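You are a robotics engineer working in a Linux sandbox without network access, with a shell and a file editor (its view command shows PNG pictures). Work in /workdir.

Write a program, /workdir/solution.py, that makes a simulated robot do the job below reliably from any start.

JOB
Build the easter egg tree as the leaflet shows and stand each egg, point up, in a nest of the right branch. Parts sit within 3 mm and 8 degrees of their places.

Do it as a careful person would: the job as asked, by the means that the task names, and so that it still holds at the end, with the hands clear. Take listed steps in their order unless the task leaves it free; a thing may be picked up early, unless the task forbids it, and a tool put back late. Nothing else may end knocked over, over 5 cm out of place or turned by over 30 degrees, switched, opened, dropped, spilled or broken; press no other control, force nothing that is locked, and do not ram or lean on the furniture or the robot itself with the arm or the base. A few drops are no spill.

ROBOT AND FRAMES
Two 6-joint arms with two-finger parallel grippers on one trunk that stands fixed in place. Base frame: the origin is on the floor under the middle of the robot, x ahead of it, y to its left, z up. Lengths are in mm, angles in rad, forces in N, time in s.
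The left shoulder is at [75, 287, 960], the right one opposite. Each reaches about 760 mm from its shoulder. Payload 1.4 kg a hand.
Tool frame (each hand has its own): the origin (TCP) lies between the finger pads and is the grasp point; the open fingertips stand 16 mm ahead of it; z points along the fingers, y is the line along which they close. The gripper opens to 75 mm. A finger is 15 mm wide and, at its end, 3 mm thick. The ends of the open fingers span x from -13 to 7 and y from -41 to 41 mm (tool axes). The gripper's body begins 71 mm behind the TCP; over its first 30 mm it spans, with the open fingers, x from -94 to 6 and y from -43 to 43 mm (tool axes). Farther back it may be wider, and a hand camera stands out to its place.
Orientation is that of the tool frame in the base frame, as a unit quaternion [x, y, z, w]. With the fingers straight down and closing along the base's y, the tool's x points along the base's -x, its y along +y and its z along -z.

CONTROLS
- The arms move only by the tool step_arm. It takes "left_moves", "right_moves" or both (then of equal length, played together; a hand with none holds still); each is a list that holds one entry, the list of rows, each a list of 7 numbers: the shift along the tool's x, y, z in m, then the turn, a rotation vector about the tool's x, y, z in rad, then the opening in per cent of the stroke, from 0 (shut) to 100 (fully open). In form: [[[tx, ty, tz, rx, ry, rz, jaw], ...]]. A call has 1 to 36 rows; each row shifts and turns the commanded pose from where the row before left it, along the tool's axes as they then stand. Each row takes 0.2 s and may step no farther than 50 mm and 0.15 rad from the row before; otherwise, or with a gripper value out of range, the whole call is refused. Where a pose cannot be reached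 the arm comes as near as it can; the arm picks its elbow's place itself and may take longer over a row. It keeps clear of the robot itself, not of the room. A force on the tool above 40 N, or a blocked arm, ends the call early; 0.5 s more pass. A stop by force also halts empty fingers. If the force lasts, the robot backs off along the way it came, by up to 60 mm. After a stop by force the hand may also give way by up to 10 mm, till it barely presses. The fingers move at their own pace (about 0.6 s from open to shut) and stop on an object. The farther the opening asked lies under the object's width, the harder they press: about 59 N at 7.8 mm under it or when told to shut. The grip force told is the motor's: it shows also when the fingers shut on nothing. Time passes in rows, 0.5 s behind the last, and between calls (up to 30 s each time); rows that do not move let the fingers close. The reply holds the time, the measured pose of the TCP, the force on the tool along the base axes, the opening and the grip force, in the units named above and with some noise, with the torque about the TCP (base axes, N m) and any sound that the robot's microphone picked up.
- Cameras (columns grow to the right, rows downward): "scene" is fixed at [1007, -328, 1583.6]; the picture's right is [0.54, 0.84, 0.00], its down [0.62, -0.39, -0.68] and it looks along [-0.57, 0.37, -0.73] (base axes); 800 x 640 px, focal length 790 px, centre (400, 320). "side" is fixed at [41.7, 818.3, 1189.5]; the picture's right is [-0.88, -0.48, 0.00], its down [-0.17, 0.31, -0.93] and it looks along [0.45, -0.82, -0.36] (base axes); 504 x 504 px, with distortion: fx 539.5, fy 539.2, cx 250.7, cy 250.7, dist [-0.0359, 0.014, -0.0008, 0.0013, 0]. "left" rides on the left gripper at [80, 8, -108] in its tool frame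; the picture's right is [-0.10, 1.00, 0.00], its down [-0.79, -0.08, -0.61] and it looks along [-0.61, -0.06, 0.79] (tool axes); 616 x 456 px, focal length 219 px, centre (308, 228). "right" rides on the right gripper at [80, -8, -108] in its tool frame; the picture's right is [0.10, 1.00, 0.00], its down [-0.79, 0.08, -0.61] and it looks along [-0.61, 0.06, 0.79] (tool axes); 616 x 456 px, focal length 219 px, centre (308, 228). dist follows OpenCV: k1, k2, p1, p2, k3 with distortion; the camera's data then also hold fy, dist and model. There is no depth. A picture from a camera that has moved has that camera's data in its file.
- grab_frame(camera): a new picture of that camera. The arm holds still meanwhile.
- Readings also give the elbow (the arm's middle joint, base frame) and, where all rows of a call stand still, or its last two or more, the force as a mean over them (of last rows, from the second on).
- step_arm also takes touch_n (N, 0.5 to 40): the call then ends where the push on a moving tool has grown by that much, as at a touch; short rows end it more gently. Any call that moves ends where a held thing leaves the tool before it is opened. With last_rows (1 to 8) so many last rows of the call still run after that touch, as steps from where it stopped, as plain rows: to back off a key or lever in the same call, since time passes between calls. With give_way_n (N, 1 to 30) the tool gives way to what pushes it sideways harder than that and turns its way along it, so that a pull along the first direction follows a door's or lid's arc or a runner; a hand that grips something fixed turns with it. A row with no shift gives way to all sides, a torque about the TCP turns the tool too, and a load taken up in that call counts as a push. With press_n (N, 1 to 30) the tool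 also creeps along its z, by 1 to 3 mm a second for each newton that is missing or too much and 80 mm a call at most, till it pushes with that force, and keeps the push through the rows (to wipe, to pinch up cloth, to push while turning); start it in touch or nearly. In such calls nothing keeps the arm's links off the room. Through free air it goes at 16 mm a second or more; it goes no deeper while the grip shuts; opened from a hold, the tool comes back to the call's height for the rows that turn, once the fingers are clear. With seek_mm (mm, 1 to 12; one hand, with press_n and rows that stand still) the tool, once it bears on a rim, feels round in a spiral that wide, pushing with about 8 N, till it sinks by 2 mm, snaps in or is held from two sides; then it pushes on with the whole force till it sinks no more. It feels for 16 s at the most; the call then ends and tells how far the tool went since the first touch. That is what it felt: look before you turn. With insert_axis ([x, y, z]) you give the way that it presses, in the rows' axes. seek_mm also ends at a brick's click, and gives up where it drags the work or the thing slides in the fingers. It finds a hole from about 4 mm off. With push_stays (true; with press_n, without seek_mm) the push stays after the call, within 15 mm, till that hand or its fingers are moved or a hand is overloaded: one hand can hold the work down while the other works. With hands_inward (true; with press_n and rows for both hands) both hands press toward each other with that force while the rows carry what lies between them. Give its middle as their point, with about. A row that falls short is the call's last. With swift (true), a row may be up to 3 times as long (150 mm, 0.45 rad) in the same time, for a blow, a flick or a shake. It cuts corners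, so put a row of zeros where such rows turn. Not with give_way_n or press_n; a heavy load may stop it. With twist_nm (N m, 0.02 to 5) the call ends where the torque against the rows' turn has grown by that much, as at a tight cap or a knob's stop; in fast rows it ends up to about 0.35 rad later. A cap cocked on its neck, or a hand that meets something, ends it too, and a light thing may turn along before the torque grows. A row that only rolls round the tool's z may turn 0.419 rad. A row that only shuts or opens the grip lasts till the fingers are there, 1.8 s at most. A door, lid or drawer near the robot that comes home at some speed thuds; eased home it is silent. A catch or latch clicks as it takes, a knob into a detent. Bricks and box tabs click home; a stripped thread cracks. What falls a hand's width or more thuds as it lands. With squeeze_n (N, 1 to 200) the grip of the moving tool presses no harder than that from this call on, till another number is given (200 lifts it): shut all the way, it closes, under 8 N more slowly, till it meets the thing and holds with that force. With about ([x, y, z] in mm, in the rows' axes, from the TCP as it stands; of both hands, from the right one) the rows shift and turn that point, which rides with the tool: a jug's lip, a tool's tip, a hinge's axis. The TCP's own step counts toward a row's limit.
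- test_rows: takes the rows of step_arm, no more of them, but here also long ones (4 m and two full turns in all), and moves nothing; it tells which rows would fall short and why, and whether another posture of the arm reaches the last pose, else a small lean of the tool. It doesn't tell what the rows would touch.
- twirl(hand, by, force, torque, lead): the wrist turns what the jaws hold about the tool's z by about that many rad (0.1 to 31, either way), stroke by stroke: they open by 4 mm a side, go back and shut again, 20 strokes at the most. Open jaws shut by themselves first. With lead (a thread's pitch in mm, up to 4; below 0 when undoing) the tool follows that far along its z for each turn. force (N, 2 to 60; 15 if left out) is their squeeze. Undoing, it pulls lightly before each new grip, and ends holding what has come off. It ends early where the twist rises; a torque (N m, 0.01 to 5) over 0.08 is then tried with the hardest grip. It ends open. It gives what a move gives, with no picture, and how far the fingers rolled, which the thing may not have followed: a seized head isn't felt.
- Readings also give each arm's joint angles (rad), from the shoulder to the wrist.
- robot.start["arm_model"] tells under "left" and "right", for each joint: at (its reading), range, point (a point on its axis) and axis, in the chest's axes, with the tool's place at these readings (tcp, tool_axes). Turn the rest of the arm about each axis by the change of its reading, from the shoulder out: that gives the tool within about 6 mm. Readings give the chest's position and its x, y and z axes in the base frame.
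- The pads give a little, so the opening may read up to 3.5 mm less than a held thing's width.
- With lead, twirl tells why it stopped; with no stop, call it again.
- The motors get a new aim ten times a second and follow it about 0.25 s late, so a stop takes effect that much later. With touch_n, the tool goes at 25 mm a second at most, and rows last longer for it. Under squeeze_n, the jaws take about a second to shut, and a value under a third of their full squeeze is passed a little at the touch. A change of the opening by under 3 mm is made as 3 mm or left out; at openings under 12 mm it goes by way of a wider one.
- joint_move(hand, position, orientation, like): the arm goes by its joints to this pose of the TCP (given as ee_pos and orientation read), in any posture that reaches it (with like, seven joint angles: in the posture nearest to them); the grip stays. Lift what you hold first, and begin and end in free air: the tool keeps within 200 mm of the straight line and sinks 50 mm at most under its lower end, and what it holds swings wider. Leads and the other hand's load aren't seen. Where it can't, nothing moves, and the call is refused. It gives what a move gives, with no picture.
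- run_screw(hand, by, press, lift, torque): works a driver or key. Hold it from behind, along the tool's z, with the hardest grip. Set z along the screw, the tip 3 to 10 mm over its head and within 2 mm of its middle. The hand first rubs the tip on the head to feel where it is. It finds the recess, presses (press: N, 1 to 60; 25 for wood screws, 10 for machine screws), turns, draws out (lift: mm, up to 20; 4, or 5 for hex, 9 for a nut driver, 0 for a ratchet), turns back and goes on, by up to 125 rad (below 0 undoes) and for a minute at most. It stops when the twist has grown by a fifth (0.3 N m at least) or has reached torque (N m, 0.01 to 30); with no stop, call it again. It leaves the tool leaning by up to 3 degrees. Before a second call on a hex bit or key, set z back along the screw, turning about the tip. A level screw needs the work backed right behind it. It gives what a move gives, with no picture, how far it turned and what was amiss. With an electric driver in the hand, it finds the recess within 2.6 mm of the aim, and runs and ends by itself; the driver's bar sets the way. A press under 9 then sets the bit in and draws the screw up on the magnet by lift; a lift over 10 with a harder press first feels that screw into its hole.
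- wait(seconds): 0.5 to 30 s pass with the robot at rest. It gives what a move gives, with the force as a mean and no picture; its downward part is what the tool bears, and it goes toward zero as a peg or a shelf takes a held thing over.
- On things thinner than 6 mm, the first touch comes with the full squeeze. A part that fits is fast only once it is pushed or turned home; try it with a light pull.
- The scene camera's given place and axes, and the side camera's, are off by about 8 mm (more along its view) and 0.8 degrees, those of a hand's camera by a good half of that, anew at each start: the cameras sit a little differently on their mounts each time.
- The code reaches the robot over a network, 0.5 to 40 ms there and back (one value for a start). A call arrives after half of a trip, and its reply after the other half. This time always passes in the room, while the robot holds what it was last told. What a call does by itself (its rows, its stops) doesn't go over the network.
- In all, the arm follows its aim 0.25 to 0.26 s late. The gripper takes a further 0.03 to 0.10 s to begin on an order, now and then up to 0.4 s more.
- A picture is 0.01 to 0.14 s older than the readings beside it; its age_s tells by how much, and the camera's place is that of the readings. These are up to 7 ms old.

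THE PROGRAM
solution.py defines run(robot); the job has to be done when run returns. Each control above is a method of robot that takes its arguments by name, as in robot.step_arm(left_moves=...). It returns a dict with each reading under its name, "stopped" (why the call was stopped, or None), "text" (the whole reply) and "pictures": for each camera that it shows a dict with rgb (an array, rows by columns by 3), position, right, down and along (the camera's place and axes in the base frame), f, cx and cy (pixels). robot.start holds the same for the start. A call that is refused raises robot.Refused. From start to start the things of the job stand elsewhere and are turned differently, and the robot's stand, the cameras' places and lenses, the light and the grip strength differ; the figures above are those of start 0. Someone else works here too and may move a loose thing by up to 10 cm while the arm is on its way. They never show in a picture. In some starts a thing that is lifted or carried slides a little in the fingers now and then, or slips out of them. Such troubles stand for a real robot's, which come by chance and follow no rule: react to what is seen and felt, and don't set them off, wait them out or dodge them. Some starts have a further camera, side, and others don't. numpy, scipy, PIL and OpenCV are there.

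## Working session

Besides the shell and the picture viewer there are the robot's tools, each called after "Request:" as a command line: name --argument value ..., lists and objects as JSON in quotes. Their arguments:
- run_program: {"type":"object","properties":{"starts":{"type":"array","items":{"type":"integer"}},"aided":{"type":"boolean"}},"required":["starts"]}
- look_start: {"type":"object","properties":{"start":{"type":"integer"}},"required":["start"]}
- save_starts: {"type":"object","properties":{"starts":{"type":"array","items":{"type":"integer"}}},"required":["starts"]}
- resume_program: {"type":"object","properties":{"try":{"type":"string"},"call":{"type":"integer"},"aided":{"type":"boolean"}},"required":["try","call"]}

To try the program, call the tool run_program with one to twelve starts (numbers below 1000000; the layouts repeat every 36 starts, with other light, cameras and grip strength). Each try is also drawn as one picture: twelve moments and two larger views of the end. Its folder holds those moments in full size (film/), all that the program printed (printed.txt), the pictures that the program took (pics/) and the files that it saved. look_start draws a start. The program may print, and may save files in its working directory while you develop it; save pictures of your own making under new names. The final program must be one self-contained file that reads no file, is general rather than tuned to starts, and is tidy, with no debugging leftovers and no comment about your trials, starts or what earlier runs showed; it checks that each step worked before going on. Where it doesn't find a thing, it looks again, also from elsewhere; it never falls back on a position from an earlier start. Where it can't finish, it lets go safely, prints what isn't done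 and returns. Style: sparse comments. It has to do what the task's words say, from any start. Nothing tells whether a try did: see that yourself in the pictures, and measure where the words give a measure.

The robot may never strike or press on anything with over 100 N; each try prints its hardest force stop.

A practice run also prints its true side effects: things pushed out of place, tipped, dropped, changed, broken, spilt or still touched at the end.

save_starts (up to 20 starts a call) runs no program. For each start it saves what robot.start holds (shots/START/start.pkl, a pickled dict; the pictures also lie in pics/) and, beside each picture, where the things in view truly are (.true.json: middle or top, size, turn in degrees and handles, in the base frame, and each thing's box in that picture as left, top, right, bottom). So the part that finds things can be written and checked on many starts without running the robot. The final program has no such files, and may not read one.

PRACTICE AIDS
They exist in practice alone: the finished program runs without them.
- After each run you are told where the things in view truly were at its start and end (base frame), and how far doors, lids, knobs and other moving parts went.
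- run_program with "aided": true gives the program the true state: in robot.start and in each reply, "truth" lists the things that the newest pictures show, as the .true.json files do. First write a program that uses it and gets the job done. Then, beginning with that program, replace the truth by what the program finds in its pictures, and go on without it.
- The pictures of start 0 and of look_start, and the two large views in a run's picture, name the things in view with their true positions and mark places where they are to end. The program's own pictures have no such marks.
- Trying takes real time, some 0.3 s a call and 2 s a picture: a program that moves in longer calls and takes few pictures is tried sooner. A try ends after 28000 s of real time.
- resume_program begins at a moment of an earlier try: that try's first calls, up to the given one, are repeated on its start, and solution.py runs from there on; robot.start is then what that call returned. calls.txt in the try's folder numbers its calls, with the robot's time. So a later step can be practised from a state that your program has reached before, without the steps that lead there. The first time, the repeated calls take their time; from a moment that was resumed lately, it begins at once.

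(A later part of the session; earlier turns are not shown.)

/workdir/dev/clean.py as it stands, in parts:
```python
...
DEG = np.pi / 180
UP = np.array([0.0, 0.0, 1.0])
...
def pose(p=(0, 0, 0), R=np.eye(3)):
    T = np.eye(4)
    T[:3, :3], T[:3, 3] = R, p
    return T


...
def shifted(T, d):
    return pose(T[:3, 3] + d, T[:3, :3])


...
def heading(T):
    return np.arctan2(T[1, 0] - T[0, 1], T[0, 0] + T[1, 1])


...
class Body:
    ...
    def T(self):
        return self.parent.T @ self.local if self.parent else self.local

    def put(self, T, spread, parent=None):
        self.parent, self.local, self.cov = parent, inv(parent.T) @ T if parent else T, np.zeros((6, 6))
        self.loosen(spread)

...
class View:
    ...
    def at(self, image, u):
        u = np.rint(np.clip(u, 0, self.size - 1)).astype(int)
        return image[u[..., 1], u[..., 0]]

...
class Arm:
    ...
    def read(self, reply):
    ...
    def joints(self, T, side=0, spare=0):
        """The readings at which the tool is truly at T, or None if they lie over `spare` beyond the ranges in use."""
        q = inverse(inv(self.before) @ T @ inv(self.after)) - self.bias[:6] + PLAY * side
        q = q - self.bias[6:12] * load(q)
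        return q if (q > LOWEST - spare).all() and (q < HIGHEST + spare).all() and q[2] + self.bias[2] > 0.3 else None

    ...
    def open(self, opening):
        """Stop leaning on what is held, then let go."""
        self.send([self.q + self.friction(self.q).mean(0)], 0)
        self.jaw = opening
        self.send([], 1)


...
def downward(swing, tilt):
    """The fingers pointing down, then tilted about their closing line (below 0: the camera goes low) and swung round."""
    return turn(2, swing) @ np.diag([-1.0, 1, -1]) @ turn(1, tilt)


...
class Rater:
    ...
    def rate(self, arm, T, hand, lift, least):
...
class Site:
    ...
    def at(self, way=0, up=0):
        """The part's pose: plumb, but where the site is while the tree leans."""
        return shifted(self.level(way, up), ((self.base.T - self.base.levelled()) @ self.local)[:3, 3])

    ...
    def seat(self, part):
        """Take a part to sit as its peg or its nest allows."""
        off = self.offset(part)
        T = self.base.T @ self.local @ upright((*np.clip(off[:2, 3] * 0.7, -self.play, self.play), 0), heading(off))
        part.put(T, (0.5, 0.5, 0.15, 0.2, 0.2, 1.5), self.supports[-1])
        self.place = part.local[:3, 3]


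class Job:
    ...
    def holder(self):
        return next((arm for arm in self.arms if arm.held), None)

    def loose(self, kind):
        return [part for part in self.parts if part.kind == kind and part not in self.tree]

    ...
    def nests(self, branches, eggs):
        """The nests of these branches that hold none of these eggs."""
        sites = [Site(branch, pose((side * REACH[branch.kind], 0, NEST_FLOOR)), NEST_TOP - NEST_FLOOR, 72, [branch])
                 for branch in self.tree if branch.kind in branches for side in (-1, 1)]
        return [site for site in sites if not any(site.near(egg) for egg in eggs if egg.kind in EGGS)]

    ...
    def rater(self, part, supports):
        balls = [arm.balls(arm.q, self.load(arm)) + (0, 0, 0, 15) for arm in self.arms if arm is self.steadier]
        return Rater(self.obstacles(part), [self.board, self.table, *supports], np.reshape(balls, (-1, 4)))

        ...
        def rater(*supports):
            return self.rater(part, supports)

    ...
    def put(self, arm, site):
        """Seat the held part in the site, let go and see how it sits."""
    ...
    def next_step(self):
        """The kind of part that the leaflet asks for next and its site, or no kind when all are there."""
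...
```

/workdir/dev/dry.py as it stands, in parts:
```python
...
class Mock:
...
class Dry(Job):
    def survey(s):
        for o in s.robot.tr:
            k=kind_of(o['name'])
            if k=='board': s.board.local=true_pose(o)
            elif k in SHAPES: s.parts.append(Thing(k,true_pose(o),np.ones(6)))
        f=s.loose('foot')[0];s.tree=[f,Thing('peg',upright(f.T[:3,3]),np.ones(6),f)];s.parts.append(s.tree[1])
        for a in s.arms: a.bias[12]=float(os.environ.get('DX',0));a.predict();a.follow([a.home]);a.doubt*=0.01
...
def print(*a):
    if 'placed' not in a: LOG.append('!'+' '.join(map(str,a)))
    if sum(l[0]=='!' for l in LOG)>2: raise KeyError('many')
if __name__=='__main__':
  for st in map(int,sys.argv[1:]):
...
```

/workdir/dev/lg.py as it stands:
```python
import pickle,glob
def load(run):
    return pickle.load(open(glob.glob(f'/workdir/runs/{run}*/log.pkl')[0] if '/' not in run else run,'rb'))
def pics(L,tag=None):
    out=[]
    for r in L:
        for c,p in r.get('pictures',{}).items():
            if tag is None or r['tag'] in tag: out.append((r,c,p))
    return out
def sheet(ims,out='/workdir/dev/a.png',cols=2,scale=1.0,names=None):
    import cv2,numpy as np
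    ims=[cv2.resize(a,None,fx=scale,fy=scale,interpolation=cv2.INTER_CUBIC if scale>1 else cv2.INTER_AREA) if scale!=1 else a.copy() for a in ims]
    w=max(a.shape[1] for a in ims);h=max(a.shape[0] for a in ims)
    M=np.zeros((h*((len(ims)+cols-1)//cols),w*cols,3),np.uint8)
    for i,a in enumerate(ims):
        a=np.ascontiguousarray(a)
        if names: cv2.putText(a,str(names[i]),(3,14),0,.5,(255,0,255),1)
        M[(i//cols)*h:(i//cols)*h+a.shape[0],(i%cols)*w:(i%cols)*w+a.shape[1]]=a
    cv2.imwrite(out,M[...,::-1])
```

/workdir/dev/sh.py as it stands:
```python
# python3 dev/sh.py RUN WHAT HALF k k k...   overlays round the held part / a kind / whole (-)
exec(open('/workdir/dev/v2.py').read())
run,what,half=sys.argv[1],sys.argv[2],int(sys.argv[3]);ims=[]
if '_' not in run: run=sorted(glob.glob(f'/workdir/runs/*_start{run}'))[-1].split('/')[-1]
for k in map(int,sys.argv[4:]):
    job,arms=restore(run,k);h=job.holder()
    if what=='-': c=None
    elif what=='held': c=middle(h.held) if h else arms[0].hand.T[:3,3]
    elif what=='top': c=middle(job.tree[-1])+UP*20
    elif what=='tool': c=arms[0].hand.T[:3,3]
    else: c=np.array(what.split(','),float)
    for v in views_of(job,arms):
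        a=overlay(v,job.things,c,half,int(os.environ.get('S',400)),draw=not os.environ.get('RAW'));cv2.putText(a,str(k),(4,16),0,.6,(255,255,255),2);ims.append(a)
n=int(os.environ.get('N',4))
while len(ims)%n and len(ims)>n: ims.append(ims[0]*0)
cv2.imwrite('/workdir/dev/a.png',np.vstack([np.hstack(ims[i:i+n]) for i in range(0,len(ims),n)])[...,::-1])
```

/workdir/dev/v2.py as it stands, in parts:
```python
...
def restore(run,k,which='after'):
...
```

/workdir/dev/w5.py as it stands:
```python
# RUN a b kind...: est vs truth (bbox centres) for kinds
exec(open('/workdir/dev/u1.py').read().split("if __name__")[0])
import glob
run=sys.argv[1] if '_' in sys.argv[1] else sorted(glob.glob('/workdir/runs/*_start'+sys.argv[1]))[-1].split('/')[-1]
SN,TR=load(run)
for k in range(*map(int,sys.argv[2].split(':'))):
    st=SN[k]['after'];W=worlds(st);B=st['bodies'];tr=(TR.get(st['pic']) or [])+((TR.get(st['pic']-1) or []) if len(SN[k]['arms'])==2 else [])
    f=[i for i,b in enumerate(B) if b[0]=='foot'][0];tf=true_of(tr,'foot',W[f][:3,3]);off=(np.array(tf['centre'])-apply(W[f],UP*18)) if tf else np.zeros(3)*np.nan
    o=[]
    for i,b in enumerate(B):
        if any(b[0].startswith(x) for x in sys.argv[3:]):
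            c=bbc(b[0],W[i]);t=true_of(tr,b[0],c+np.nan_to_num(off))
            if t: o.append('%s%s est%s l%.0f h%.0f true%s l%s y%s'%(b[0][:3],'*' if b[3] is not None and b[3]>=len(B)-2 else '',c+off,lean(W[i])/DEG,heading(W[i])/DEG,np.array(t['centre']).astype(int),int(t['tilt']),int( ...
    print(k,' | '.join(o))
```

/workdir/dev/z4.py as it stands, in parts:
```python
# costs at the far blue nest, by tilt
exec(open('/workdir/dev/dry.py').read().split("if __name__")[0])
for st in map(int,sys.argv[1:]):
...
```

Request:
run_program --starts '[174,182,187,186]' --aided true

```text
start 174: the program ran to its end; ended at 1375 s after 790 calls; force stops 0; side effects: none; picture: runs/017_start174/film.png
truly, at the start (base frame, mm): trunk piece middle [440.0, -65.0, 783.0], turned -90.0 degrees; long branch middle [620.0, 285.0, 760.0], turned -90.0 degrees; red easter egg middle [620.0, -115.0, 779.0], turned -90.0 degrees; red easter egg middle [540.0, -115.0, 779.0], turned -90.0 degrees; trunk piece middle [423.0, -351.0, 753.0], turned 90.0 degrees; middle branch middle [540.0, 285.0, 760.0], turned -90.0 degrees; blue easter egg middle [620.0, -190.0, 779.0], turned -90.0 degrees; blue easter egg middle [540.0, -190.0, 779.0], turned -90.0 degrees; trunk piece middle [440.0, -189.0, 783.0], turned -90.0 degrees; short branch middle [419.0, 284.0, 760.0], turned 154.0 degrees; yellow easter egg middle [620.0, -265.0, 779.0], turned -90.0 degrees; yellow easter egg middle [540.0, -265.0, 779.0], turned -90.0 degrees; wooden bird middle [385.0, -11.0, 782.0], turned -68.0 degrees; pale work board middle [520.0, 60.0, 750.0], turned -90.0 degrees; egg tree foot middle [540.0, 60.0, 773.0], turned -90.0 degrees
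truly, at the end (base frame, mm): trunk piece middle [541.0, 60.0, 809.0], turned -94.0 degrees; long branch middle [541.0, 60.0, 820.0], turned -97.0 degrees; red easter egg middle [526.0, -52.0, 845.0], turned -70.0 degrees; red easter egg middle [555.0, 170.0, 845.0], turned -169.0 degrees; trunk piece middle [540.0, 60.0, 901.0], turned 84.0 degrees; middle branch middle [540.0, 60.0, 866.0], turned -5.0 degrees; blue easter egg middle [456.0, 68.0, 891.0], turned -71.0 degrees; blue easter egg middle [626.0, 52.0, 891.0], turned 179.0 degrees; trunk piece middle [540.0, 60.0, 855.0], turned -96.0 degrees; short branch middle [540.0, 59.0, 912.0], turned 83.0 degrees; yellow easter egg middle [535.0, 2.0, 937.0], turned -70.0 degrees; yellow easter egg middle [546.0, 116.0, 937.0], turned -65.0 degrees; wooden bird middle [540.0, 59.0, 945.0], turned -96.0 degrees
the trunk piece does not go on to the peg
the trunk piece does not go on to the peg
the left arm cannot reach
Not done: the left arm cannot reach. Not on the tree:

start 182: the program ran to its end; ended at 1092 s after 618 calls; force stops 0; side effects: none; picture: runs/017_start182/film.png
truly, at the start (base frame, mm): trunk piece middle [291.0, 6.0, 783.0], turned 87.0 degrees; long branch middle [520.0, 285.0, 760.0], turned -90.0 degrees; red easter egg middle [520.0, -115.0, 779.0], turned -90.0 degrees; red easter egg middle [440.0, -115.0, 779.0], turned -90.0 degrees; trunk piece middle [340.0, -127.0, 783.0], turned -90.0 degrees; middle branch middle [440.0, 285.0, 760.0], turned -90.0 degrees; blue easter egg middle [520.0, -190.0, 779.0], turned -90.0 degrees; blue easter egg middle [440.0, -190.0, 779.0], turned -90.0 degrees; trunk piece middle [340.0, -189.0, 783.0],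 turned -90.0 degrees; short branch middle [320.0, 274.0, 760.0], turned 29.0 degrees; yellow easter egg middle [520.0, -265.0, 779.0], turned -90.0 degrees; yellow easter egg middle [440.0, -265.0, 779.0], turned -90.0 degrees; wooden bird middle [370.0, -376.0, 752.0], turned 85.0 degrees; egg tree foot middle [440.0, 60.0, 773.0], turned -90.0 degrees; pale work board middle [420.0, 60.0, 750.0], turned -90.0 degrees
truly, at the end (base frame, mm): trunk piece middle [440.0, 60.0, 809.0], turned 88.0 degrees; long branch middle [440.0, 60.0, 820.0], turned -93.0 degrees; red easter egg middle [436.0, -50.0, 845.0], turned -67.0 degrees; red easter egg middle [446.0, 170.0, 845.0], turned 160.0 degrees; trunk piece middle [440.0, 60.0, 855.0], turned -91.0 degrees; middle branch middle [440.0, 61.0, 866.0], turned 0.0 degrees; blue easter egg middle [354.0, 61.0, 891.0], turned -114.0 degrees; blue easter egg middle [525.0, 61.0, 891.0], turned -128.0 degrees; trunk piece middle [440.0, 60.0, 901.0], turned -87.0 degrees; short branch middle [440.0, 60.0, 912.0], turned -89.0 degrees; yellow easter egg middle [441.0, 2.0, 937.0], turned -55.0 degrees; yellow easter egg middle [438.0, 119.0, 937.0], turned -70.0 degrees; wooden bird middle [440.0, 60.0, 945.0], turned -89.0 degrees

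start 187: the program ran to its end; ended at 1177 s after 668 calls; force stops 0; side effects: none; picture: runs/017_start187/film.png
truly, at the start (base frame, mm): trunk piece middle [390.0, -65.0, 783.0], turned -90.0 degrees; long branch middle [570.0, 285.0, 760.0], turned -90.0 degrees; red easter egg middle [570.0, -115.0, 779.0], turned -90.0 degrees; red easter egg middle [490.0, -115.0, 779.0], turned -90.0 degrees; trunk piece middle [390.0, -127.0, 783.0], turned -90.0 degrees; middle branch middle [490.0, 285.0, 760.0], turned -90.0 degrees; blue easter egg middle [570.0, -190.0, 779.0], turned -90.0 degrees; blue easter egg middle [490.0, -190.0, 779.0], turned -90.0 degrees; trunk piece middle [390.0, -189.0, 783.0], turned -90.0 degrees; short branch middle [410.0, 285.0, 760.0], turned -90.0 degrees; yellow easter egg middle [570.0, -265.0, 779.0], turned -90.0 degrees; yellow easter egg middle [490.0, -265.0, 779.0], turned -90.0 degrees; wooden bird middle [462.0, -365.0, 752.0], turned -93.0 degrees; egg tree foot middle [490.0, 60.0, 773.0], turned -90.0 degrees; pale work board middle [470.0, 60.0, 750.0], turned -90.0 degrees
truly, at the end (base frame, mm): trunk piece middle [490.0, 60.0, 809.0], turned -90.0 degrees; long branch middle [490.0, 60.0, 820.0], turned -93.0 degrees; red easter egg middle [486.0, -50.0, 845.0], turned -86.0 degrees; red easter egg middle [498.0, 170.0, 845.0], turned 146.0 degrees; trunk piece middle [490.0, 60.0, 855.0], turned -92.0 degrees; middle branch middle [490.0, 61.0, 866.0], turned -2.0 degrees; blue easter egg middle [404.0, 63.0, 891.0], turned -126.0 degrees; blue easter egg middle [574.0, 55.0, 891.0], turned 168.0 degrees; trunk piece middle [490.0, 60.0, 901.0], turned -89.0 degrees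; short branch middle [490.0, 60.0, 912.0], turned -86.0 degrees; yellow easter egg middle [495.0, 3.0, 937.0], turned -80.0 degrees; yellow easter egg middle [487.0, 117.0, 937.0], turned -121.0 degrees; wooden bird middle [490.0, 60.0, 945.0], turned -86.0 degrees

start 186: the program ran to its end; ended at 1453 s after 858 calls; force stops 0; side effects: none; picture: runs/017_start186/film.png
truly, at the start (base frame, mm): trunk piece middle [414.0, -13.0, 783.0], turned -32.0 degrees; long branch middle [620.0, 285.0, 760.0], turned -90.0 degrees; red easter egg middle [620.0, -115.0, 779.0], turned -90.0 degrees; red easter egg middle [540.0, -115.0, 779.0], turned -90.0 degrees; trunk piece middle [440.0, -127.0, 783.0], turned -90.0 degrees; middle branch middle [540.0, 285.0, 760.0], turned -90.0 degrees; blue easter egg middle [620.0, -190.0, 779.0], turned -90.0 degrees; blue easter egg middle [540.0, -190.0, 779.0], turned -90.0 degrees; trunk piece middle [440.0, -189.0, 783.0], turned -90.0 degrees; short branch middle [460.0, 285.0, 760.0], turned -90.0 degrees; yellow easter egg middle [620.0, -265.0, 779.0], turned -90.0 degrees; yellow easter egg middle [540.0, -265.0, 779.0], turned -90.0 degrees; wooden bird middle [440.0, -260.0, 782.0], turned -90.0 degrees; egg tree foot middle [540.0, 60.0, 773.0], turned -90.0 degrees; pale work board middle [520.0, 60.0, 750.0], turned -90.0 degrees
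truly, at the end (base frame, mm): trunk piece middle [540.0, 60.0, 809.0], turned -2.0 degrees; long branch middle [540.0, 60.0, 820.0], turned -93.0 degrees; red easter egg middle [536.0, -50.0, 845.0], turned -36.0 degrees; red easter egg middle [546.0, 170.0, 845.0], turned -153.0 degrees; trunk piece middle [540.0, 60.0, 855.0], turned -92.0 degrees; middle branch middle [539.0, 60.0, 866.0], turned -1.0 degrees; blue easter egg middle [455.0, 62.0, 891.0], turned -71.0 degrees; blue easter egg middle [623.0, 57.0, 891.0], turned -164.0 degrees; trunk piece middle [539.0, 60.0, 901.0], turned -90.0 degrees; short branch middle [539.0, 61.0, 912.0], turned -92.0 degrees; yellow easter egg middle [536.0, 4.0, 937.0], turned -70.0 degrees; yellow easter egg middle [542.0, 117.0, 937.0], turned -84.0 degrees; wooden bird middle [539.0, 61.0, 945.0], turned -92.0 degrees
the trunk piece does not go on to the peg
the blue egg does not go down into the nest
```

```bash
cd /workdir; cat dev/dry15.txt | cut -c1-420; for s in 174 182 187 186; do echo == $s; grep -E "branch on|plan.*branch \[.*to (tr|bo)|SQUARE|INSPECT|>>|REPLY" runs/017_start$s/log.txt | grep -v "egg \[" | cut -c1-150; done
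```

```text
18: picks 12 sim 384s pics 170 cpu 464s | trunk l c1 t-20 | long l c10* t-35 rough | long l c2 t-35 | trunk l c1 t-30 | middle l c1 t-25 | trunk l c2 t-30 | short l c12 t-55 | bird r c6* t-10 | bird l c2 t-40 | red r c7* t-30 | red l c2 t-50 | red r c4 t-40 | PAIR | !no hold takes the blue egg to its place | !no hold takes the blue egg to its place | !no hold takes the blue egg to its place | FAIL 'many'
20: picks 13 sim 412s pics 178 cpu 433s | trunk l c1 t-20 | long l c10* t-35 rough | long l c2 t-35 | trunk l c1 t-30 | middle l c1 t-25 | trunk r c8* t42 | trunk l c2 t-30 | short l c12 t-35 rough | bird r c6* t-10 | bird l c2 t-40 | red r c7* t-30 | red l c2 t-50 | red r c4 t-40 | PAIR | !no hold takes the blue egg to its place | !no hold takes the blue egg to its place | !no hold takes the blue egg to its place | 
14: picks 15 sim 530s pics 218 cpu 242s | trunk r c1 t-30 | long l c13 t-45 rough | trunk r c1 t-30 | middle l c2 t-45 | trunk r c1 t-40 | short l c13 t-45 rough | bird r c2 t-40 | red r c6* t-20 | red l c3 t-50 | red r c5 t-30 | PAIR | blue r c32* t-30 | blue r c29 t-75 | SINGLE | blue r c1 t-30 | yellow r c3 t-50 | yellow r c1 t-30
30: picks 16 sim 561s pics 224 cpu 169s | trunk l c2 t-30 | long l c13 t-35 rough | trunk r c2 t-40 | middle l c1 t-30 | trunk r c2 t-90 | short l c11 t-55 | bird l c3 t-40 | red r c7* t-30 | red l c3 t-50 | red r c5 t-40 | PAIR | blue r c27* t-20 | blue l c24 t-75 | blue r c2 t-30 | PAIR | yellow r c6* t-30 | yellow l c2 t-40 | yellow r c1 t-40
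4: picks 17 sim 597s pics 235 cpu 172s | trunk l c2 t-30 | long l c10* t-35 rough | long l c2 t-45 | trunk l c4 t-75 | middle l c1 t-30 | trunk r c3 t-90 | short l c12 t-35 rough | bird r c3 t-60 | red r c7* t-30 | red l c2 t-40 | red r c5 t-40 | PAIR | blue r c28* t-20 | blue l c25 t-75 | blue r c2 t-30 | PAIR | yellow r c6* t-30 | yellow l c2 t-40 | yellow r c1 t-40
17: picks 17 sim 572s pics 236 cpu 185s | trunk l c2 t-30 | long l c10* t-35 rough | long l c2 t-45 | trunk l c2 t-30 | middle l c1 t-30 | trunk l c3 t-40 | short l c12 t-35 rough | bird r c3 t-60 | red r c7* t-30 | red l c3 t-50 | red r c5 t-40 | PAIR | blue r c26* t-20 | blue l c23 t-75 | blue r c2 t-30 | PAIR | yellow r c6* t-30 | yellow l c2 t-40 | yellow r c1 t-40
25: picks 17 sim 570s pics 237 cpu 171s | trunk l c2 t-30 | long l c10* t-35 rough | long l c2 t-45 | trunk l c2 t-30 | middle l c1 t-30 | trunk l c3 t-40 | short l c12 t-35 rough | bird r c3 t-60 | red r c7* t-30 | red l c3 t-50 | red r c5 t-40 | PAIR | blue r c26* t-20 | blue l c23 t-75 | blue r c2 t-30 | PAIR | yellow r c6* t-30 | yellow l c2 t-40 | yellow r c1 t-40
6: picks 17 sim 568s pics 237 cpu 165s | trunk l c1 t-30 | long l c10* t-35 rough | long l c2 t-45 | trunk l c2 t-30 | middle l c1 t-30 | trunk l c3 t-40 | short l c12 t-35 rough | bird r c3 t-60 | red r c7* t-30 | red l c3 t-50 | red r c5 t-40 | PAIR | blue r c26* t-20 | blue l c23 t-75 | blue r c2 t-30 | PAIR | yellow r c6* t-30 | yellow l c2 t-40 | yellow r c1 t-40
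== 174
[123 192s] >> the trunk piece does not go on to the peg
[217 310s] >> the trunk piece does not go on to the peg
[265 372s] plan 0.2s long branch [623.6 283.3 752.1] lean 0.3 hd 88.7 cost -6.2 left to trunk piece [540.3  59.6 811.8] tilt -35 rough 1
[307 432s] PUT long branch on trunk piece [ 0.3 -0.3 -0.7] lean 0.1 hd -0.3 holds True | tree leans [0.5]
[352 491s] plan 0.2s middle branch [543.9 285.3 752.1] lean 0.0 hd 88.9 cost -7.2 left to trunk piece [540.   60.8 857.9] tilt -20 rough 1
[391 552s] PUT middle branch on trunk piece [-0.5 -0.1  0.6] lean 0.2 hd 179.7 holds True | tree leans [0.4 0.4 0.4]
[432 615s] plan 0.1s short branch [422.8 287.2 752. ] lean 0.1 hd 152.9 cost -7.0 left to trunk piece [539.6  61.7 904. ] tilt -35 rough 1
[476 681s] PUT short branch on trunk piece [ 0.2  0.3 -0.4] lean 0.2 hd -0.3 holds True | tree leans [0.3 0.3 0.3 0.3 0.4]
[638 1057s] >> the left arm cannot reach
[779 1342s] INSPECT [ 0.2 -0.6 -0.5  1.4  0.9 -0.   0.7] tp [-0.1 -0.1  0.2] lean 0.1 hd 0.4; lb [ 0.2 -0.  -0.1] lean 0.1 hd -0.2; tp [-0.  -0.1 -0.1
[779 1342s] MISSQUARE long branch
[788 1361s] >> Not done: the left arm cannot reach. Not on the tree: 
== 182
[43 93s] plan 0.4s long branch [515.6 282.8 752.1] lean 0.1 hd 91.2 cost -7.5 left to trunk piece [440.5  56.1 811.8] tilt -20 rough 1
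[80 151s] PUT long branch on trunk piece [0.  0.6 0.7] lean 0.4 hd 0.5 holds True | tree leans [0.1]
[121 209s] plan 0.3s middle branch [435.4 281.4 752. ] lean 0.1 hd 91.0 cost -7.1 left to trunk piece [440.5  56.6 858. ] tilt -20 rough 1
[166 281s] PUT middle branch on trunk piece [0.3 0.6 0.2] lean 0.3 hd 179.9 holds True | tree leans [0.1 0.2 0.2]
[200 328s] plan 0.3s short branch [315.6 267.6 752.1] lean 0.1 hd 30.3 cost -6.9 left to trunk piece [440.6  56.7 903.7] tilt -20 rough 1
[235 382s] PUT short branch on trunk piece [ 0.3 -0.2  0.1] lean 0.7 hd -179.9 holds True | tree leans [0.1 0.1 0.1 0.1 0.3]
[536 947s] INSPECT [-0.1 -1.1  0.4 -0.9 -0.  -0.9 -2.7] tp [-0.2  0.   0.4] lean 0.1 hd 0.1; lb [-0.1  0.6  0.1] lean 0.1 hd 0.2; tp [-0.1 -0.1 -0.1] 
[536 947s] MISSQUARE long branch
[548 973s] SQUARED long branch from 4.9 to [-1.1 -0.  -4.  -4.8 -3.8 -5.2 -6.9]
[548 973s] MISSQUARE short branch
[570 999s] SQUARED short branch from -12.2 to [-0.8 -5.6 -2.3 -2.2 -1.7 -2.2  3.9]
[574 1006s] INSPECT [-0.8 -5.5 -2.4 -2.4 -1.7  4.9  4. ] tp [-0.2 -0.1  0.4] lean 0.0 hd -0.5; lb [-0.   0.6  0.1] lean 0.0 hd -3.5; tp [-0.4  0.1  0.
[596 1036s] SQUARED long branch from -5.5 to [-1.9 -3.3 -0.1 -0.3  0.6  7.3  6.4]
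[600 1042s] INSPECT [-1.9 -3.4 -0.1 -0.2  0.5  7.   5.7] tp [-0.3  0.2  0.6] lean 0.1 hd -1.6; lb [0.1 0.7 0.5] lean 0.0 hd -0.2; tp [-0.4  0.2  0.3] 
[612 1062s] SQUARED short branch from 7.0 to [-1.9 -3.3 -0.  -0.2 -0.2  1.  -1.6]
[616 1073s] INSPECT [-1.8 -3.1  0.1 -0.2 -0.1  1.2 -1.2] tp [-0.1 -0.1  0.1] lean 0.1 hd -1.5; lb [ 0.   0.6 -0.2] lean 0.1 hd -0.1; tp [-0.2 -0.  -0.
== 187
[45 102s] plan 0.2s long branch [565.1 269.8 752. ] lean 0.0 hd 90.0 cost -7.5 left to trunk piece [485.1  45.  811.9] tilt -20 rough 1
[87 157s] PUT long branch on trunk piece [0.3 0.1 0.1] lean 0.3 hd 0.0 holds True | tree leans [0.1]
[129 216s] plan 0.3s middle branch [484.6 269.7 752. ] lean 0.1 hd 89.5 cost -7.2 left to trunk piece [485.2  44.9 858. ] tilt -20 rough 1
[184 296s] PUT middle branch on trunk piece [ 0.   0.2 -0.1] lean 0.5 hd 179.6 holds True | tree leans [0.1 0.1 0.1]
[221 348s] plan 0.2s short branch [404.4 269.8 752. ] lean 0.0 hd 90.2 cost -7.5 left to trunk piece [485.   45.  904.1] tilt -20 rough 1
[286 446s] PUT short branch on trunk piece [-0.2 -0.3 -0.3] lean 0.4 hd 0.3 holds True | tree leans [0.1 0.1 0.1 0.1 0.2]
[594 1050s] INSPECT [1.4 3.7 3.5 3.4 1.7 1.6 3.6] tp [-0.  -0.5  0.3] lean 0.0 hd 1.6; lb [ 0.1  0.1 -0.3] lean 0.0 hd 2.8; tp [-0.2  0.1 -0.1] lean 0
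[594 1050s] MISSQUARE long branch
[614 1082s] SQUARED long branch from 9.7 to [ 0.8  0.9 -4.5 -3.7 -5.5 -5.8 -3.8]
[614 1082s] MISSQUARE short branch
[636 1108s] SQUARED short branch from -12.8 to [ 1.8 -3.2 -2.6 -2.  -4.  -1.9  5.6]
[640 1118s] INSPECT [ 1.9 -3.1 -2.6 -2.1 -4.2  4.8  5.1] tp [ 0.  -0.4  0.4] lean 0.0 hd 2.2; lb [ 0.1  0.2 -0.4] lean 0.0 hd -4.5; tp [-0.1  0.1 -0.2
[662 1151s] SQUARED short branch from 4.8 to [ 1.9 -3.1 -2.6 -2.  -2.   3.9  3.7]
[666 1157s] INSPECT [ 2.  -3.  -2.5 -2.1 -2.1  3.7  3.2] tp [-0.1 -0.4  0.4] lean 0.0 hd 2.2; lb [ 0.2  0.2 -0.3] lean 0.0 hd -4.5; tp [-0.1  0.3 -0.2
== 186
[190 279s] >> the trunk piece does not go on to the peg
[227 312s] plan 0.2s long branch [609.6 288.2 752.2] lean 0.2 hd 91.2 cost -6.6 left to trunk piece [534.3  61.4 811.6] tilt -35 rough 1
[279 388s] PUT long branch on trunk piece [-0.3 -0.5 -0.2] lean 0.4 hd -0.1 holds True | tree leans [0.]
[318 448s] plan 0.2s middle branch [529.5 286.1 752. ] lean 0.1 hd 91.2 cost -7.3 left to trunk piece [535.6  61.6 857.7] tilt -20 rough 1
[373 526s] PUT middle branch on trunk piece [0.5 0.6 0.2] lean 0.3 hd 179.7 holds True | tree leans [0.1 0.1 0.1]
[419 593s] plan 0.1s short branch [449.6 284.4 752. ] lean 0.0 hd 91.1 cost -6.9 left to trunk piece [536.   61.8 903.7] tilt -35 rough 1
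[464 648s] PUT short branch on trunk piece [-0.2 -0.3 -0.4] lean 0.3 hd -0.3 holds True | tree leans [0.1 0.1 0.1 0.2 0.2]
[654 1062s] >> the blue egg does not go down into the nest
[804 1346s] INSPECT [ 1.8  0.9 -1.9 -0.2  0.2 -1.   0.4] tp [-0.2 -0.4  0.5] lean 0.0 hd 1.8; lb [-0.2 -0.1 -0.1] lean 0.0 hd 0.2; tp [ 0.   0.2 -0.1]
[804 1346s] MISSQUARE long branch
[818 1371s] SQUARED long branch from 6.9 to [ 1.1  0.8 -8.  -6.6 -5.3 -5.7 -4.3]
[818 1371s] MISSQUARE short branch
[836 1392s] SQUARED short branch from -12.7 to [ 2.4 -2.7 -4.1 -1.3 -1.  -1.4  7.1]
[840 1398s] INSPECT [ 2.3 -2.8 -4.  -1.2 -1.   5.6  6.9] tp [-0.2  0.   0.5] lean 0.0 hd 2.3; lb [-0.  -0.  -0.2] lean 0.0 hd -4.0; tp [-0.2  0.3 -0.1
[852 1423s] SQUARED short branch from 5.6 to [ 2.3 -2.8 -4.1 -1.4 -2.3 -2.3 -0.6]
[856 1434s] INSPECT [ 2.4 -2.7 -4.  -1.3 -2.1 -2.1 -0.4] tp [-0.  -0.1  0.6] lean 0.0 hd 2.4; lb [-0.2 -0.1 -0.3] lean 0.0 hd -4.0; tp [-0.1  0.1 -0.3
```

```bash
cd /workdir; export OMP_NUM_THREADS=1; cat > dev/c2.py <<'E'
import sys,os
sys.argv=[sys.argv[0]]+sys.argv[1:]
src=open('/workdir/dev/dry.py').read().split("if __name__")[0];exec(src)
import builtins;P=builtins.print
def built(st,upto):
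    j=Dry(Mock(st));j.survey()
    for _ in range(upto):
        kind,site=j.next_step();p=j.loose(kind)[0];p.put(site.at(),np.ones(6));site.seat(p);j.tree.append(p);j.sites[p]=site
    return j
if __name__=='__main__':
    LOG=[];j=built(int(sys.argv[1]),9)
    site=max(j.nests(['middle branch'],[]),key=lambda s:s.at()[0,3]);egg=j.loose('blue egg')[0];rate=j.rater(egg,site.supports)
    for arm in j.arms[:1] if site.at()[1,3]>0 else j.arms[1:]:
        sw=list(range(-120,121,10)) 
        P('tilt',*['%4d'%s for s in sw if s*arm.sign>-20])
        for tilt in range(-90,50,5):
            row=[]
            for s in sw:
                if s*arm.sign<=-20: continue
                R=downward((s+180*(tilt>0))*DEG,tilt*DEG);T=pose(site.at()[:3,3]+UP*24.5-R[:,2]*(3 if abs(tilt)>50 else 7),R)
                c=rate(arm,T,52,site.lift);row.append('%4.0f'%c if c<np.inf else '   .' if arm.joints(shifted(T,UP*site.lift),0,.035) is None or arm.joints(T,0,.035) is None else '   x')
            P('%4d'%tilt,*row)
E
DX=-15 python3 dev/c2.py 18; DX=0 python3 dev/c2.py 18 | head -14
```

```text
tilt -120 -110 -100  -90  -80  -70  -60  -50  -40  -30  -20  -10    0   10
 -90    .    .    .    .    x    x    x    x    x    x    x    x    x    x
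 -85    .    .    .    .    x    x    x    x    x    x    x    x    x    x
 -80    .    .    .    .    x    x    x    x    x    x    x    x    x    x
 -75    .    .    .    .    x    x    x    x    x    x    x    x    x    x
 -70    .    .    .    .    x    x    x    x    x    x    x    x    x    x
 -65    .    .    .    .    .    x    x    x    x    x    x    x    x    x
 -60    .    .    .    .    .    x    x    x    x    x    x    x    x    x
 -55    .    .    .    .    .    x    x    x    x    x    x    x    x    x
 -50    .    .    .    .    .    .    x    x    x    x    x    x    x    x
 -45    .    .    .    .    .    .    x    x    x    x    x    x    x    x
 -40    .    .    .    .    .    .    .    .    x    x    x    x    x    x
 -35    .    .    .    .    .    .    .    .    .    .    .    .    .    .
 -30    .    .    .    .    .    .    .    .    .    .    .    .    .    .
 -25    .    .    .    .    .    .    .    .    .    .    .    .    .    .
 -20    .    .    .    .    .    .    .    .    .    .    .    .    .    .
 -15    .    .    .    .    .    .    .    .    .    .    .    .    .    .
 -10    .    .    .    .    .    .    .    .    .    .    .    .    .    .
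  -5    .    .    .    .    .    .    .    .    .    .    .    .    .    .
   0    .    .    .    .    .    .    .    .    .    .    .    .    .    .
   5    .    .    .    .    .    .    .    .    .    .    .    .    .    .
  10    .    .    .    .    .    .    .    .    .    .    .    .    .    .
  15    .    .    .    .    .    .    .    .    .    .    .    .    .    .
  20    .    .    .    .    .    .    .    .    .    .    .    .    .    .
  25    .    .    .    .    .    .    .    .    .    .    .    .    .    .
  30    .    .    .    .    .    .    .    .    .    .    .    .    .    .
  35    .    .    .    .    .    .    .    .    .    .    .    .    .    .
  40    .    .    .    .    .    .    .    .    .    .    .    .    .    .
  45    .    .    .    .    .    .    .    .    .    .    .    .    .    .
tilt -120 -110 -100  -90  -80  -70  -60  -50  -40  -30  -20  -10    0   10
 -90    .    .    .    .    x    x    x    x    x    x    x    x    x    x
 -85    .    .    .    .    x    x    x    x    x    x    x    x    x    x
 -80    .    .    .    .    x    x    x    x    x    x    x    x    x    x
 -75    .    .    .    .    x    x    x    x    x    x    x    x    x    x
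 -70    .    .    .    .    x    x    x    x    x    x    x    x    x    x
 -65    .    .    .    .    x    x    x    x    x    x    x    x    x    x
 -60    .    .    .    .   31    x    x    x    x    x    x    x    x    x
 -55    .    .    .    .    .    x    x    x    x    x    x    x    x    x
 -50    .    .    .    .    .    x    x    x    x    x    x    x    x    x
 -45    .    .    .    .    .    .    x    x    x    x    x    x    x    x
 -40    .    .    .    .    .    .    .    x    x    x    x    x    x    x
 -35    .    .    .    .    .    .    .    .    x    x    x    x    x    .
 -30    .    .    .    .    .    .    .    .    .    .    .    .    .    .
```

```bash
cd /workdir; export OMP_NUM_THREADS=1; grep -nE "plan|dip|>>|spin|look" runs/017_start174/log.txt | sed -n 3,48p | cut -c1-160; python3 dev/w5.py 017_start174 8:30 trunk | cut -c1-75
```

```text
3:[4 6s]   spin trunk piece by 0.7 hd -89.0
6:[6 40s] look#0 l 3.2mm 0.8deg m0.79  0.5s
9:[8 46s] look#1 r 8.8mm 1.0deg m0.55  0.5s
13:[10 50s] look#3 l 2.5mm 0.6deg m0.73  0.5s
15:[10 50s] plan 0.8s trunk piece [438.1 -61.4 752. ] lean 0.0 hd -1.3 cost 1.6 left to peg [539.1  60.7 778. ] tilt -30 rough 0
16:[12 55s] look#4 l 1.8mm 0.2deg m0.60  0.5s
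18:[14 59s] look#5 l 1.1mm 0.1deg m0.63 bi:237/49 fo:128/52 0.5s
20:[14 59s]   spin trunk piece by -0.4 hd -2.7
22:[16 62s] look#6 l 1.1mm 0.2deg m0.59 bi:293/50 fo:98/59 0.4s
25:[18 64s] look#7 l 0.3mm 0.1deg m0.59 bi:276/45 0.5s
28:[20 67s] look#8 l 0.0mm 0.0deg m0.57 held [-0.2 -0.2 -0.1] [ 0.3  0.5 -1.7] bi:276/46 0.5s
32:[25 76s] look#9 l 0.8mm 0.4deg m0.55 r 5.7mm 0.9deg m0.60 held [-0.8  0.5  0.9] [-0.6 -1.  -2.2] tp:17/53 tp:193/82 bi:199/51 1.0s
33:[25 76s]   spin trunk piece by -1.0 hd -3.5
36:[28 78s] look#10 l 1.5mm 0.2deg m0.65 r 0.3mm 0.0deg m0.61 held [-0.   0.   0.1] [ 0.   0.  -0.2] tp:194/78 bi:198/48 0.8s
41:[32 83s] look#11 l 0.6mm 0.1deg m0.67 r 0.3mm 0.1deg m0.60 held [-0.1  0.  -0. ] [ 0.   0.1 -0.1] tp:194/77 bi:198/51 1.0s
47:[36 88s] look#12 l 0.2mm 0.1deg m0.67 r 0.4mm 0.1deg m0.57 held [-0.1  0.   0. ] [0. 0. 0.] tp:195/77 bi:198/49 1.1s
51:[39 91s] look#13 l 0.3mm 0.1deg m0.69 r 0.1mm 0.1deg m0.61 held [-0.1  0.   0. ] [-0. -0. -0.] tp:192/75 bi:199/54 1.0s
53:[40 94s]   dip l moved [-0.3  0.1 -2.9] F [-3.7  1.2  0.2]
60:[45 98s] look#14 l 1.4mm 0.1deg m0.69 r 0.2mm 0.0deg m0.63 held [-0.2  0.1  0.4] [-0.1  0.  -0.2] tp:198/76 bi:197/57 0.8s
63:[48 101s] look#15 l 1.2mm 0.2deg m0.64 r 0.2mm 0.0deg m0.64 held [-0.1  0.1 -0. ] [ 0.   0.1 -0.2] tp:192/76 1.0s
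69:[52 106s] look#16 l 0.3mm 0.1deg m0.65 r 0.4mm 0.1deg m0.64 held [-0.  0. -0.] [ 0.   0.1 -0.1] tp:194/75 0.9s
71:[53 109s]   dip l moved [-0.6 -0.  -4. ] F [-1.8  1.  -0.3]
78:[58 113s] look#17 l 1.4mm 0.3deg m0.70 r 0.3mm 0.1deg m0.64 held [-0.1  0.   0.3] [-0.1 -0.1 -0.4] tp:195/75 1.0s
82:[61 116s] look#18 l 1.0mm 0.2deg m0.69 r 0.1mm 0.0deg m0.66 held [-0.1  0.  -0.1] [ 0.1  0.2 -0.3] tp:194/70 0.9s
87:[64 120s] look#19 l 0.3mm 0.0deg m0.69 r 0.0mm 0.0deg m0.64 held [-0.   0.  -0.1] [ 0.1  0.1 -0.2] tp:194/72 0.9s
92:[67 123s] look#20 l 0.3mm 0.1deg m0.67 r 0.1mm 0.0deg m0.64 held [-0.  0. -0.] [ 0.   0.  -0.2] tp:190/72 0.9s
95:[68 126s]   dip l moved [-0.2  0.4 -1.7] F [-3.   0.5  0.6]
102:[73 130s] look#21 l 1.8mm 0.4deg m0.70 r 0.3mm 0.0deg m0.64 held [-0.2 -0.   0.2] [ 0.3  1.9 -0.2] tp:196/69 0.8s
108:[77 135s] look#22 l 0.9mm 0.1deg m0.65 r 0.1mm 0.1deg m0.65 held [-0.2  0.1 -0. ] [ 0.1  0.1 -0.2] tp:191/76 0.8s
114:[81 140s] look#23 l 0.2mm 0.1deg m0.69 r 0.1mm 0.0deg m0.66 held [-0.1  0.1  0. ] [ 0.   0.  -0.1] tp:188/75 0.8s
118:[84 143s] look#24 l 0.5mm 0.2deg m0.69 r 0.1mm 0.0deg m0.67 held [-0.1  0.1  0.1] [ 0.  -0.1 -0.1] tp:186/75 0.8s
121:[85 146s]   dip l moved [-0.1 -0.  -3. ] F [-1.3 -0.6 -0.5]
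128:[90 150s] look#25 l 1.1mm 0.2deg m0.66 r 0.2mm 0.1deg m0.63 held [-0.2  0.   0.3] [ 0.1  0.4 -0.2] tp:192/71 0.9s
134:[94 155s] look#26 l 1.1mm 0.2deg m0.65 r 0.1mm 0.0deg m0.63 held [-0.1  0.1 -0. ] [ 0.1  0.2 -0.5] tp:190/67 0.8s
139:[97 158s] look#27 l 0.8mm 0.2deg m0.65 r 0.0mm 0.0deg m0.65 held [-0.1  0.  -0. ] [ 0.1  0.1 -0.2] tp:187/65 0.7s
144:[100 161s] look#28 l 1.0mm 0.2deg m0.68 r 0.0mm 0.0deg m0.62 held [ 0.1 -0.  -0. ] [ 0.   0.  -0.2] tp:191/72 0.7s
149:[103 164s] look#29 l 0.5mm 0.2deg m0.63 r 0.2mm 0.0deg m0.64 held [-0.1  0.  -0. ] [-0.   0.1 -0.1] tp:186/68 0.9s
152:[104 167s]   dip l moved [-0.7  0.5 -2.8] F [-1.8  1.2 -0.1]
159:[109 172s] look#30 l 1.0mm 0.1deg m0.70 r 0.1mm 0.0deg m0.64 held [ 0.3 -0.3  1.5] [-0.6  1.5 -0.2] tp:190/42 0.9s
166:[113 179s] look#31 l 1.8mm 0.2deg m0.60 r 0.1mm 0.0deg m0.64 held [-0.1  0.   0.1] [-0.2 -0.1  0. ] tp:153/75 0.7s
171:[116 181s] look#32 l 0.3mm 0.1deg m0.62 r 0.0mm 0.0deg m0.64 held [-0.2  0.1  0.1] [-0.  0.  0.] tp:165/77 0.9s
173:[117 184s]   dip l moved [-0.4  0.2 -2.2] F [-1.3  1.6  0.5]
180:[122 188s] look#33 l 1.1mm 0.2deg m0.65 r 0.1mm 0.0deg m0.62 held [-0.1  0.1  0.2] [-0.  -0.4 -0. ] tp:167/74 0.8s
183:[123 192s] >> the trunk piece does not go on to the peg
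184:[124 192s] look#34 l 0.8mm 0.1deg m0.68 held [0.1 0.2 0.2] [ 0.2 -0.1 -0.5] tp:139/64 fo:101/55 0.3s
188:[128 198s] look#35 l 0.6mm 0.1deg m0.63 r 4.1mm 0.4deg m0.60 held [-0.3 -0.2 -0.2] [-0.2  0.5  0.3] tp:156/67 0.7s
8 tru est[ 437.6 -186.5  786. ] l0 h-0 true[ 440 -189  783] l0 y-90 | tru e
9 tru est[ 437.5 -186.8  786. ] l0 h-0 true[ 440 -189  783] l0 y-90 | tru* 
10 tru est[ 437.8 -187.2  786. ] l0 h-0 true[ 440 -189  783] l0 y-90 | tru*
11 tru est[ 437.8 -187.3  786. ] l0 h-0 true[ 440 -189  783] l0 y-90 | tru*
12 tru est[ 437.8 -187.3  786. ] l0 h-0 true[ 440 -189  783] l0 y-90 | tru*
13 tru est[ 437.8 -187.3  786. ] l0 h-0 true[ 440 -189  783] l0 y-90 | tru*
14 tru est[ 437.5 -187.5  786. ] l0 h-0 true[ 440 -189  783] l0 y-90 | tru*
15 tru est[ 437.6 -187.2  786. ] l0 h-0 true[ 440 -189  783] l0 y-90 | tru*
16 tru est[ 437.7 -187.2  786. ] l0 h-0 true[ 440 -189  783] l0 y-90 | tru*
17 tru est[ 437.6 -187.2  786. ] l0 h-0 true[ 440 -189  783] l0 y-90 | tru*
18 tru est[ 437.7 -187.   786. ] l0 h-0 true[ 440 -189  783] l0 y-90 | tru*
19 tru est[ 437.7 -187.1  786. ] l0 h-0 true[ 440 -189  783] l0 y-90 | tru*
20 tru est[ 437.7 -187.   786. ] l0 h-0 true[ 440 -189  783] l0 y-90 | tru*
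21 tru est[ 437.6 -187.1  786. ] l0 h-0 true[ 440 -189  783] l0 y-90 | tru*
22 tru est[ 437.6 -187.2  786. ] l0 h-0 true[ 440 -189  783] l0 y-90 | tru*
23 tru est[ 437.9 -187.2  786. ] l0 h-0 true[ 440 -189  783] l0 y-90 | tru*
24 tru est[ 437.8 -187.2  786. ] l0 h-0 true[ 440 -189  783] l0 y-90 | tru*
25 tru est[ 437.8 -187.3  786. ] l0 h-0 true[ 440 -189  783] l0 y-90 | tru*
26 tru est[ 437.8 -187.2  786. ] l0 h-0 true[ 440 -189  783] l0 y-90 | tru*
27 tru est[ 437.7 -187.3  786. ] l0 h-0 true[ 440 -189  783] l0 y-90 | tru*
28 tru est[ 437.8 -187.1  786. ] l0 h-0 true[ 440 -189  783] l0 y-90 | tru*
29 tru est[ 437.8 -187.2  786. ] l0 h-0 true[ 440 -189  783] l0 y-90 | tru*
```

```bash
cd /workdir; export OMP_NUM_THREADS=1; python3 dev/w5.py 017_start174 9:75 trunk | sed 's/tru est[^|]*|//g; s/| tru est.*//' | cut -c1-90 | awk 'NR%4==1'; S=330 python3 dev/sh.py 017_start174 539,61,795 35 13 16 24 29;  cat > /tmp/q.py <<'E'
exec(open('/workdir/dev/v2.py').read())
for k in (5,9,13,16,24,29,33,45,55,65,70,72,75):
    job,arms=restore('017_start174',k);h=job.holder()
    print(k,'foot',job.tree[0].T[:3,3],'peg',job.tree[1].local[:3,3],'%.1f'%(heading(job.tree[1].T)/DEG),'board',job.board.T[:3,3],'%.1f'%(heading(job.board.T)/DEG),h and (h.held.T[:3,3]-job.tree[1].T[:3,3],'%.1f'%(heading(h.held.T)/DEG)))
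E
python3 /tmp/q.py; grep -n "PUT trunk piece on peg" runs/017_start174/log.txt
```

```text
9  tru* est[534.7  61.6 844.9] l0 h-2 true[533  62 841] l0 y-86 
13  tru* est[541.1  59.1 830.9] l0 h-1 true[540  60 827] l1 y-83 
17  tru* est[542.5  58.8 842.5] l1 h-1 true[542  59 838] l1 y-82 
21  tru* est[544.6  59.7 842. ] l1 h2 true[543  60 838] l3 y-79 
25  tru* est[542.6  58.3 842.5] l0 h-4 true[542  59 838] l2 y-84 
29  tru* est[542.9  57.7 830.4] l0 h-4 true[542  58 826] l2 y-83 
33  tru* est[543.3  58.4 844.3] l1 h2 true[543  58 840] l3 y-74 
37  tru* est[542.5  61.2 836.4] l1 h0 true[542  61 832] l4 y-61 
41  tru* est[541.1  59.3 840.8] l1 h-2 true[541  58 837] l3 y-63 
45  tru* est[544.2  61.3 832.4] l0 h2 true[544  61 828] l5 y-59 
49  tru* est[542.1  59.5 830.8] l0 h-4 true[544  59 826] l5 y-65 
53  tru* est[543.9  58.1 842.2] l1 h-5 true[544  57 838] l5 y-65 
57  tru* est[540.5  60.7 879.8] l1 h1 true[541  60 875] l5 y-58 
61   tru est[ 416.8 -347.   756.8] l90 h-88 true[ 423 -351  753] l90 y90
65  tru* est[540.3  60.1 837.4] l0 h-1 true[540  60 833] l1 y-93 
69  tru* est[540.3  59.4 819.4] l1 h-1 true[541  59 815] l2 y-93 
73   tru est[ 417.2 -347.1  756.8] l90 h-88 true[ 423 -351  753] l90 y90
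5 foot [539.07  60.46 752.01] peg [0.01 0.21 0.01] -0.2 board [520.9   61.61 752.  ] -0.9 None
9 foot [539.12  60.8  751.98] peg [ 0.45  0.24 -0.04] -0.1 board [520.93  62.17 752.  ] -1.0 (array([-5.69,  1.32, 58.98]), '-2.5')
13 foot [538.82  61.2  751.99] peg [ 0.85 -0.33 -0.05] -0.0 board [521.08  62.34 752.  ] -1.0 (array([ 0.09, -0.63, 44.92]), '-0.5')
16 foot [538.83  61.16 751.99] peg [ 1.   -0.41 -0.07] -0.0 board [520.89  62.65 752.  ] -1.0 (array([ 0.92, -1.02, 45.67]), '-0.7')
24 foot [539.03  61.03 752.  ] peg [ 1.33 -0.57 -0.08] -0.2 board [521.17  62.49 752.  ] -1.0 (array([-0.09, -1.07, 44.74]), '-3.6')
29 foot [539.07  60.97 752.  ] peg [ 1.4  -0.67 -0.09] -0.2 board [521.01  62.58 752.  ] -1.0 (array([ 1.32, -1.43, 44.45]), '-4.0')
33 foot [538.82  60.69 751.99] peg [ 1.35 -0.54 -0.11] -0.3 board [520.93  62.61 752.  ] -1.0 (array([ 2.46, -1.25, 58.41]), '2.3')
45 foot [538.68  60.02 751.99] peg [ 1.49 -0.17 -0.11] -0.7 board [520.75  63.01 752.  ] -1.1 (array([ 2.43,  1.59, 46.55]), '2.1')
55 foot [538.59  59.63 752.  ] peg [ 1.61 -0.23 -0.11] -0.8 board [520.59  62.65 752.  ] -1.1 (array([-0.28,  0.34, 45.23]), '2.0')
65 foot [539.82  59.96 752.02] peg [ 0.91 -0.28 -0.09] -0.8 board [519.26  62.62 752.  ] -1.1 (array([-0.73,  0.41, 51.5 ]), '-1.4')
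70 foot [539.92  59.99 752.02] peg [ 0.7  -0.4  -0.09] -0.8 board [519.    62.44 752.  ] -1.1 (array([-0.3 , -0.07, 33.21]), '-1.2')
72 foot [540.06  59.87 752.02] peg [ 0.64 -0.38 -0.09] -0.8 board [518.88  62.4  751.99] -1.1 None
75 foot [540.06  59.87 752.02] peg [ 0.64 -0.38 -0.09] -0.8 board [519.02  61.55 751.99] -1.1 None
401:[265 372s] PUT trunk piece on peg [-0.  -0.2 -0.2] lean 0.1 hd 0.6 holds True | tree leans []
```

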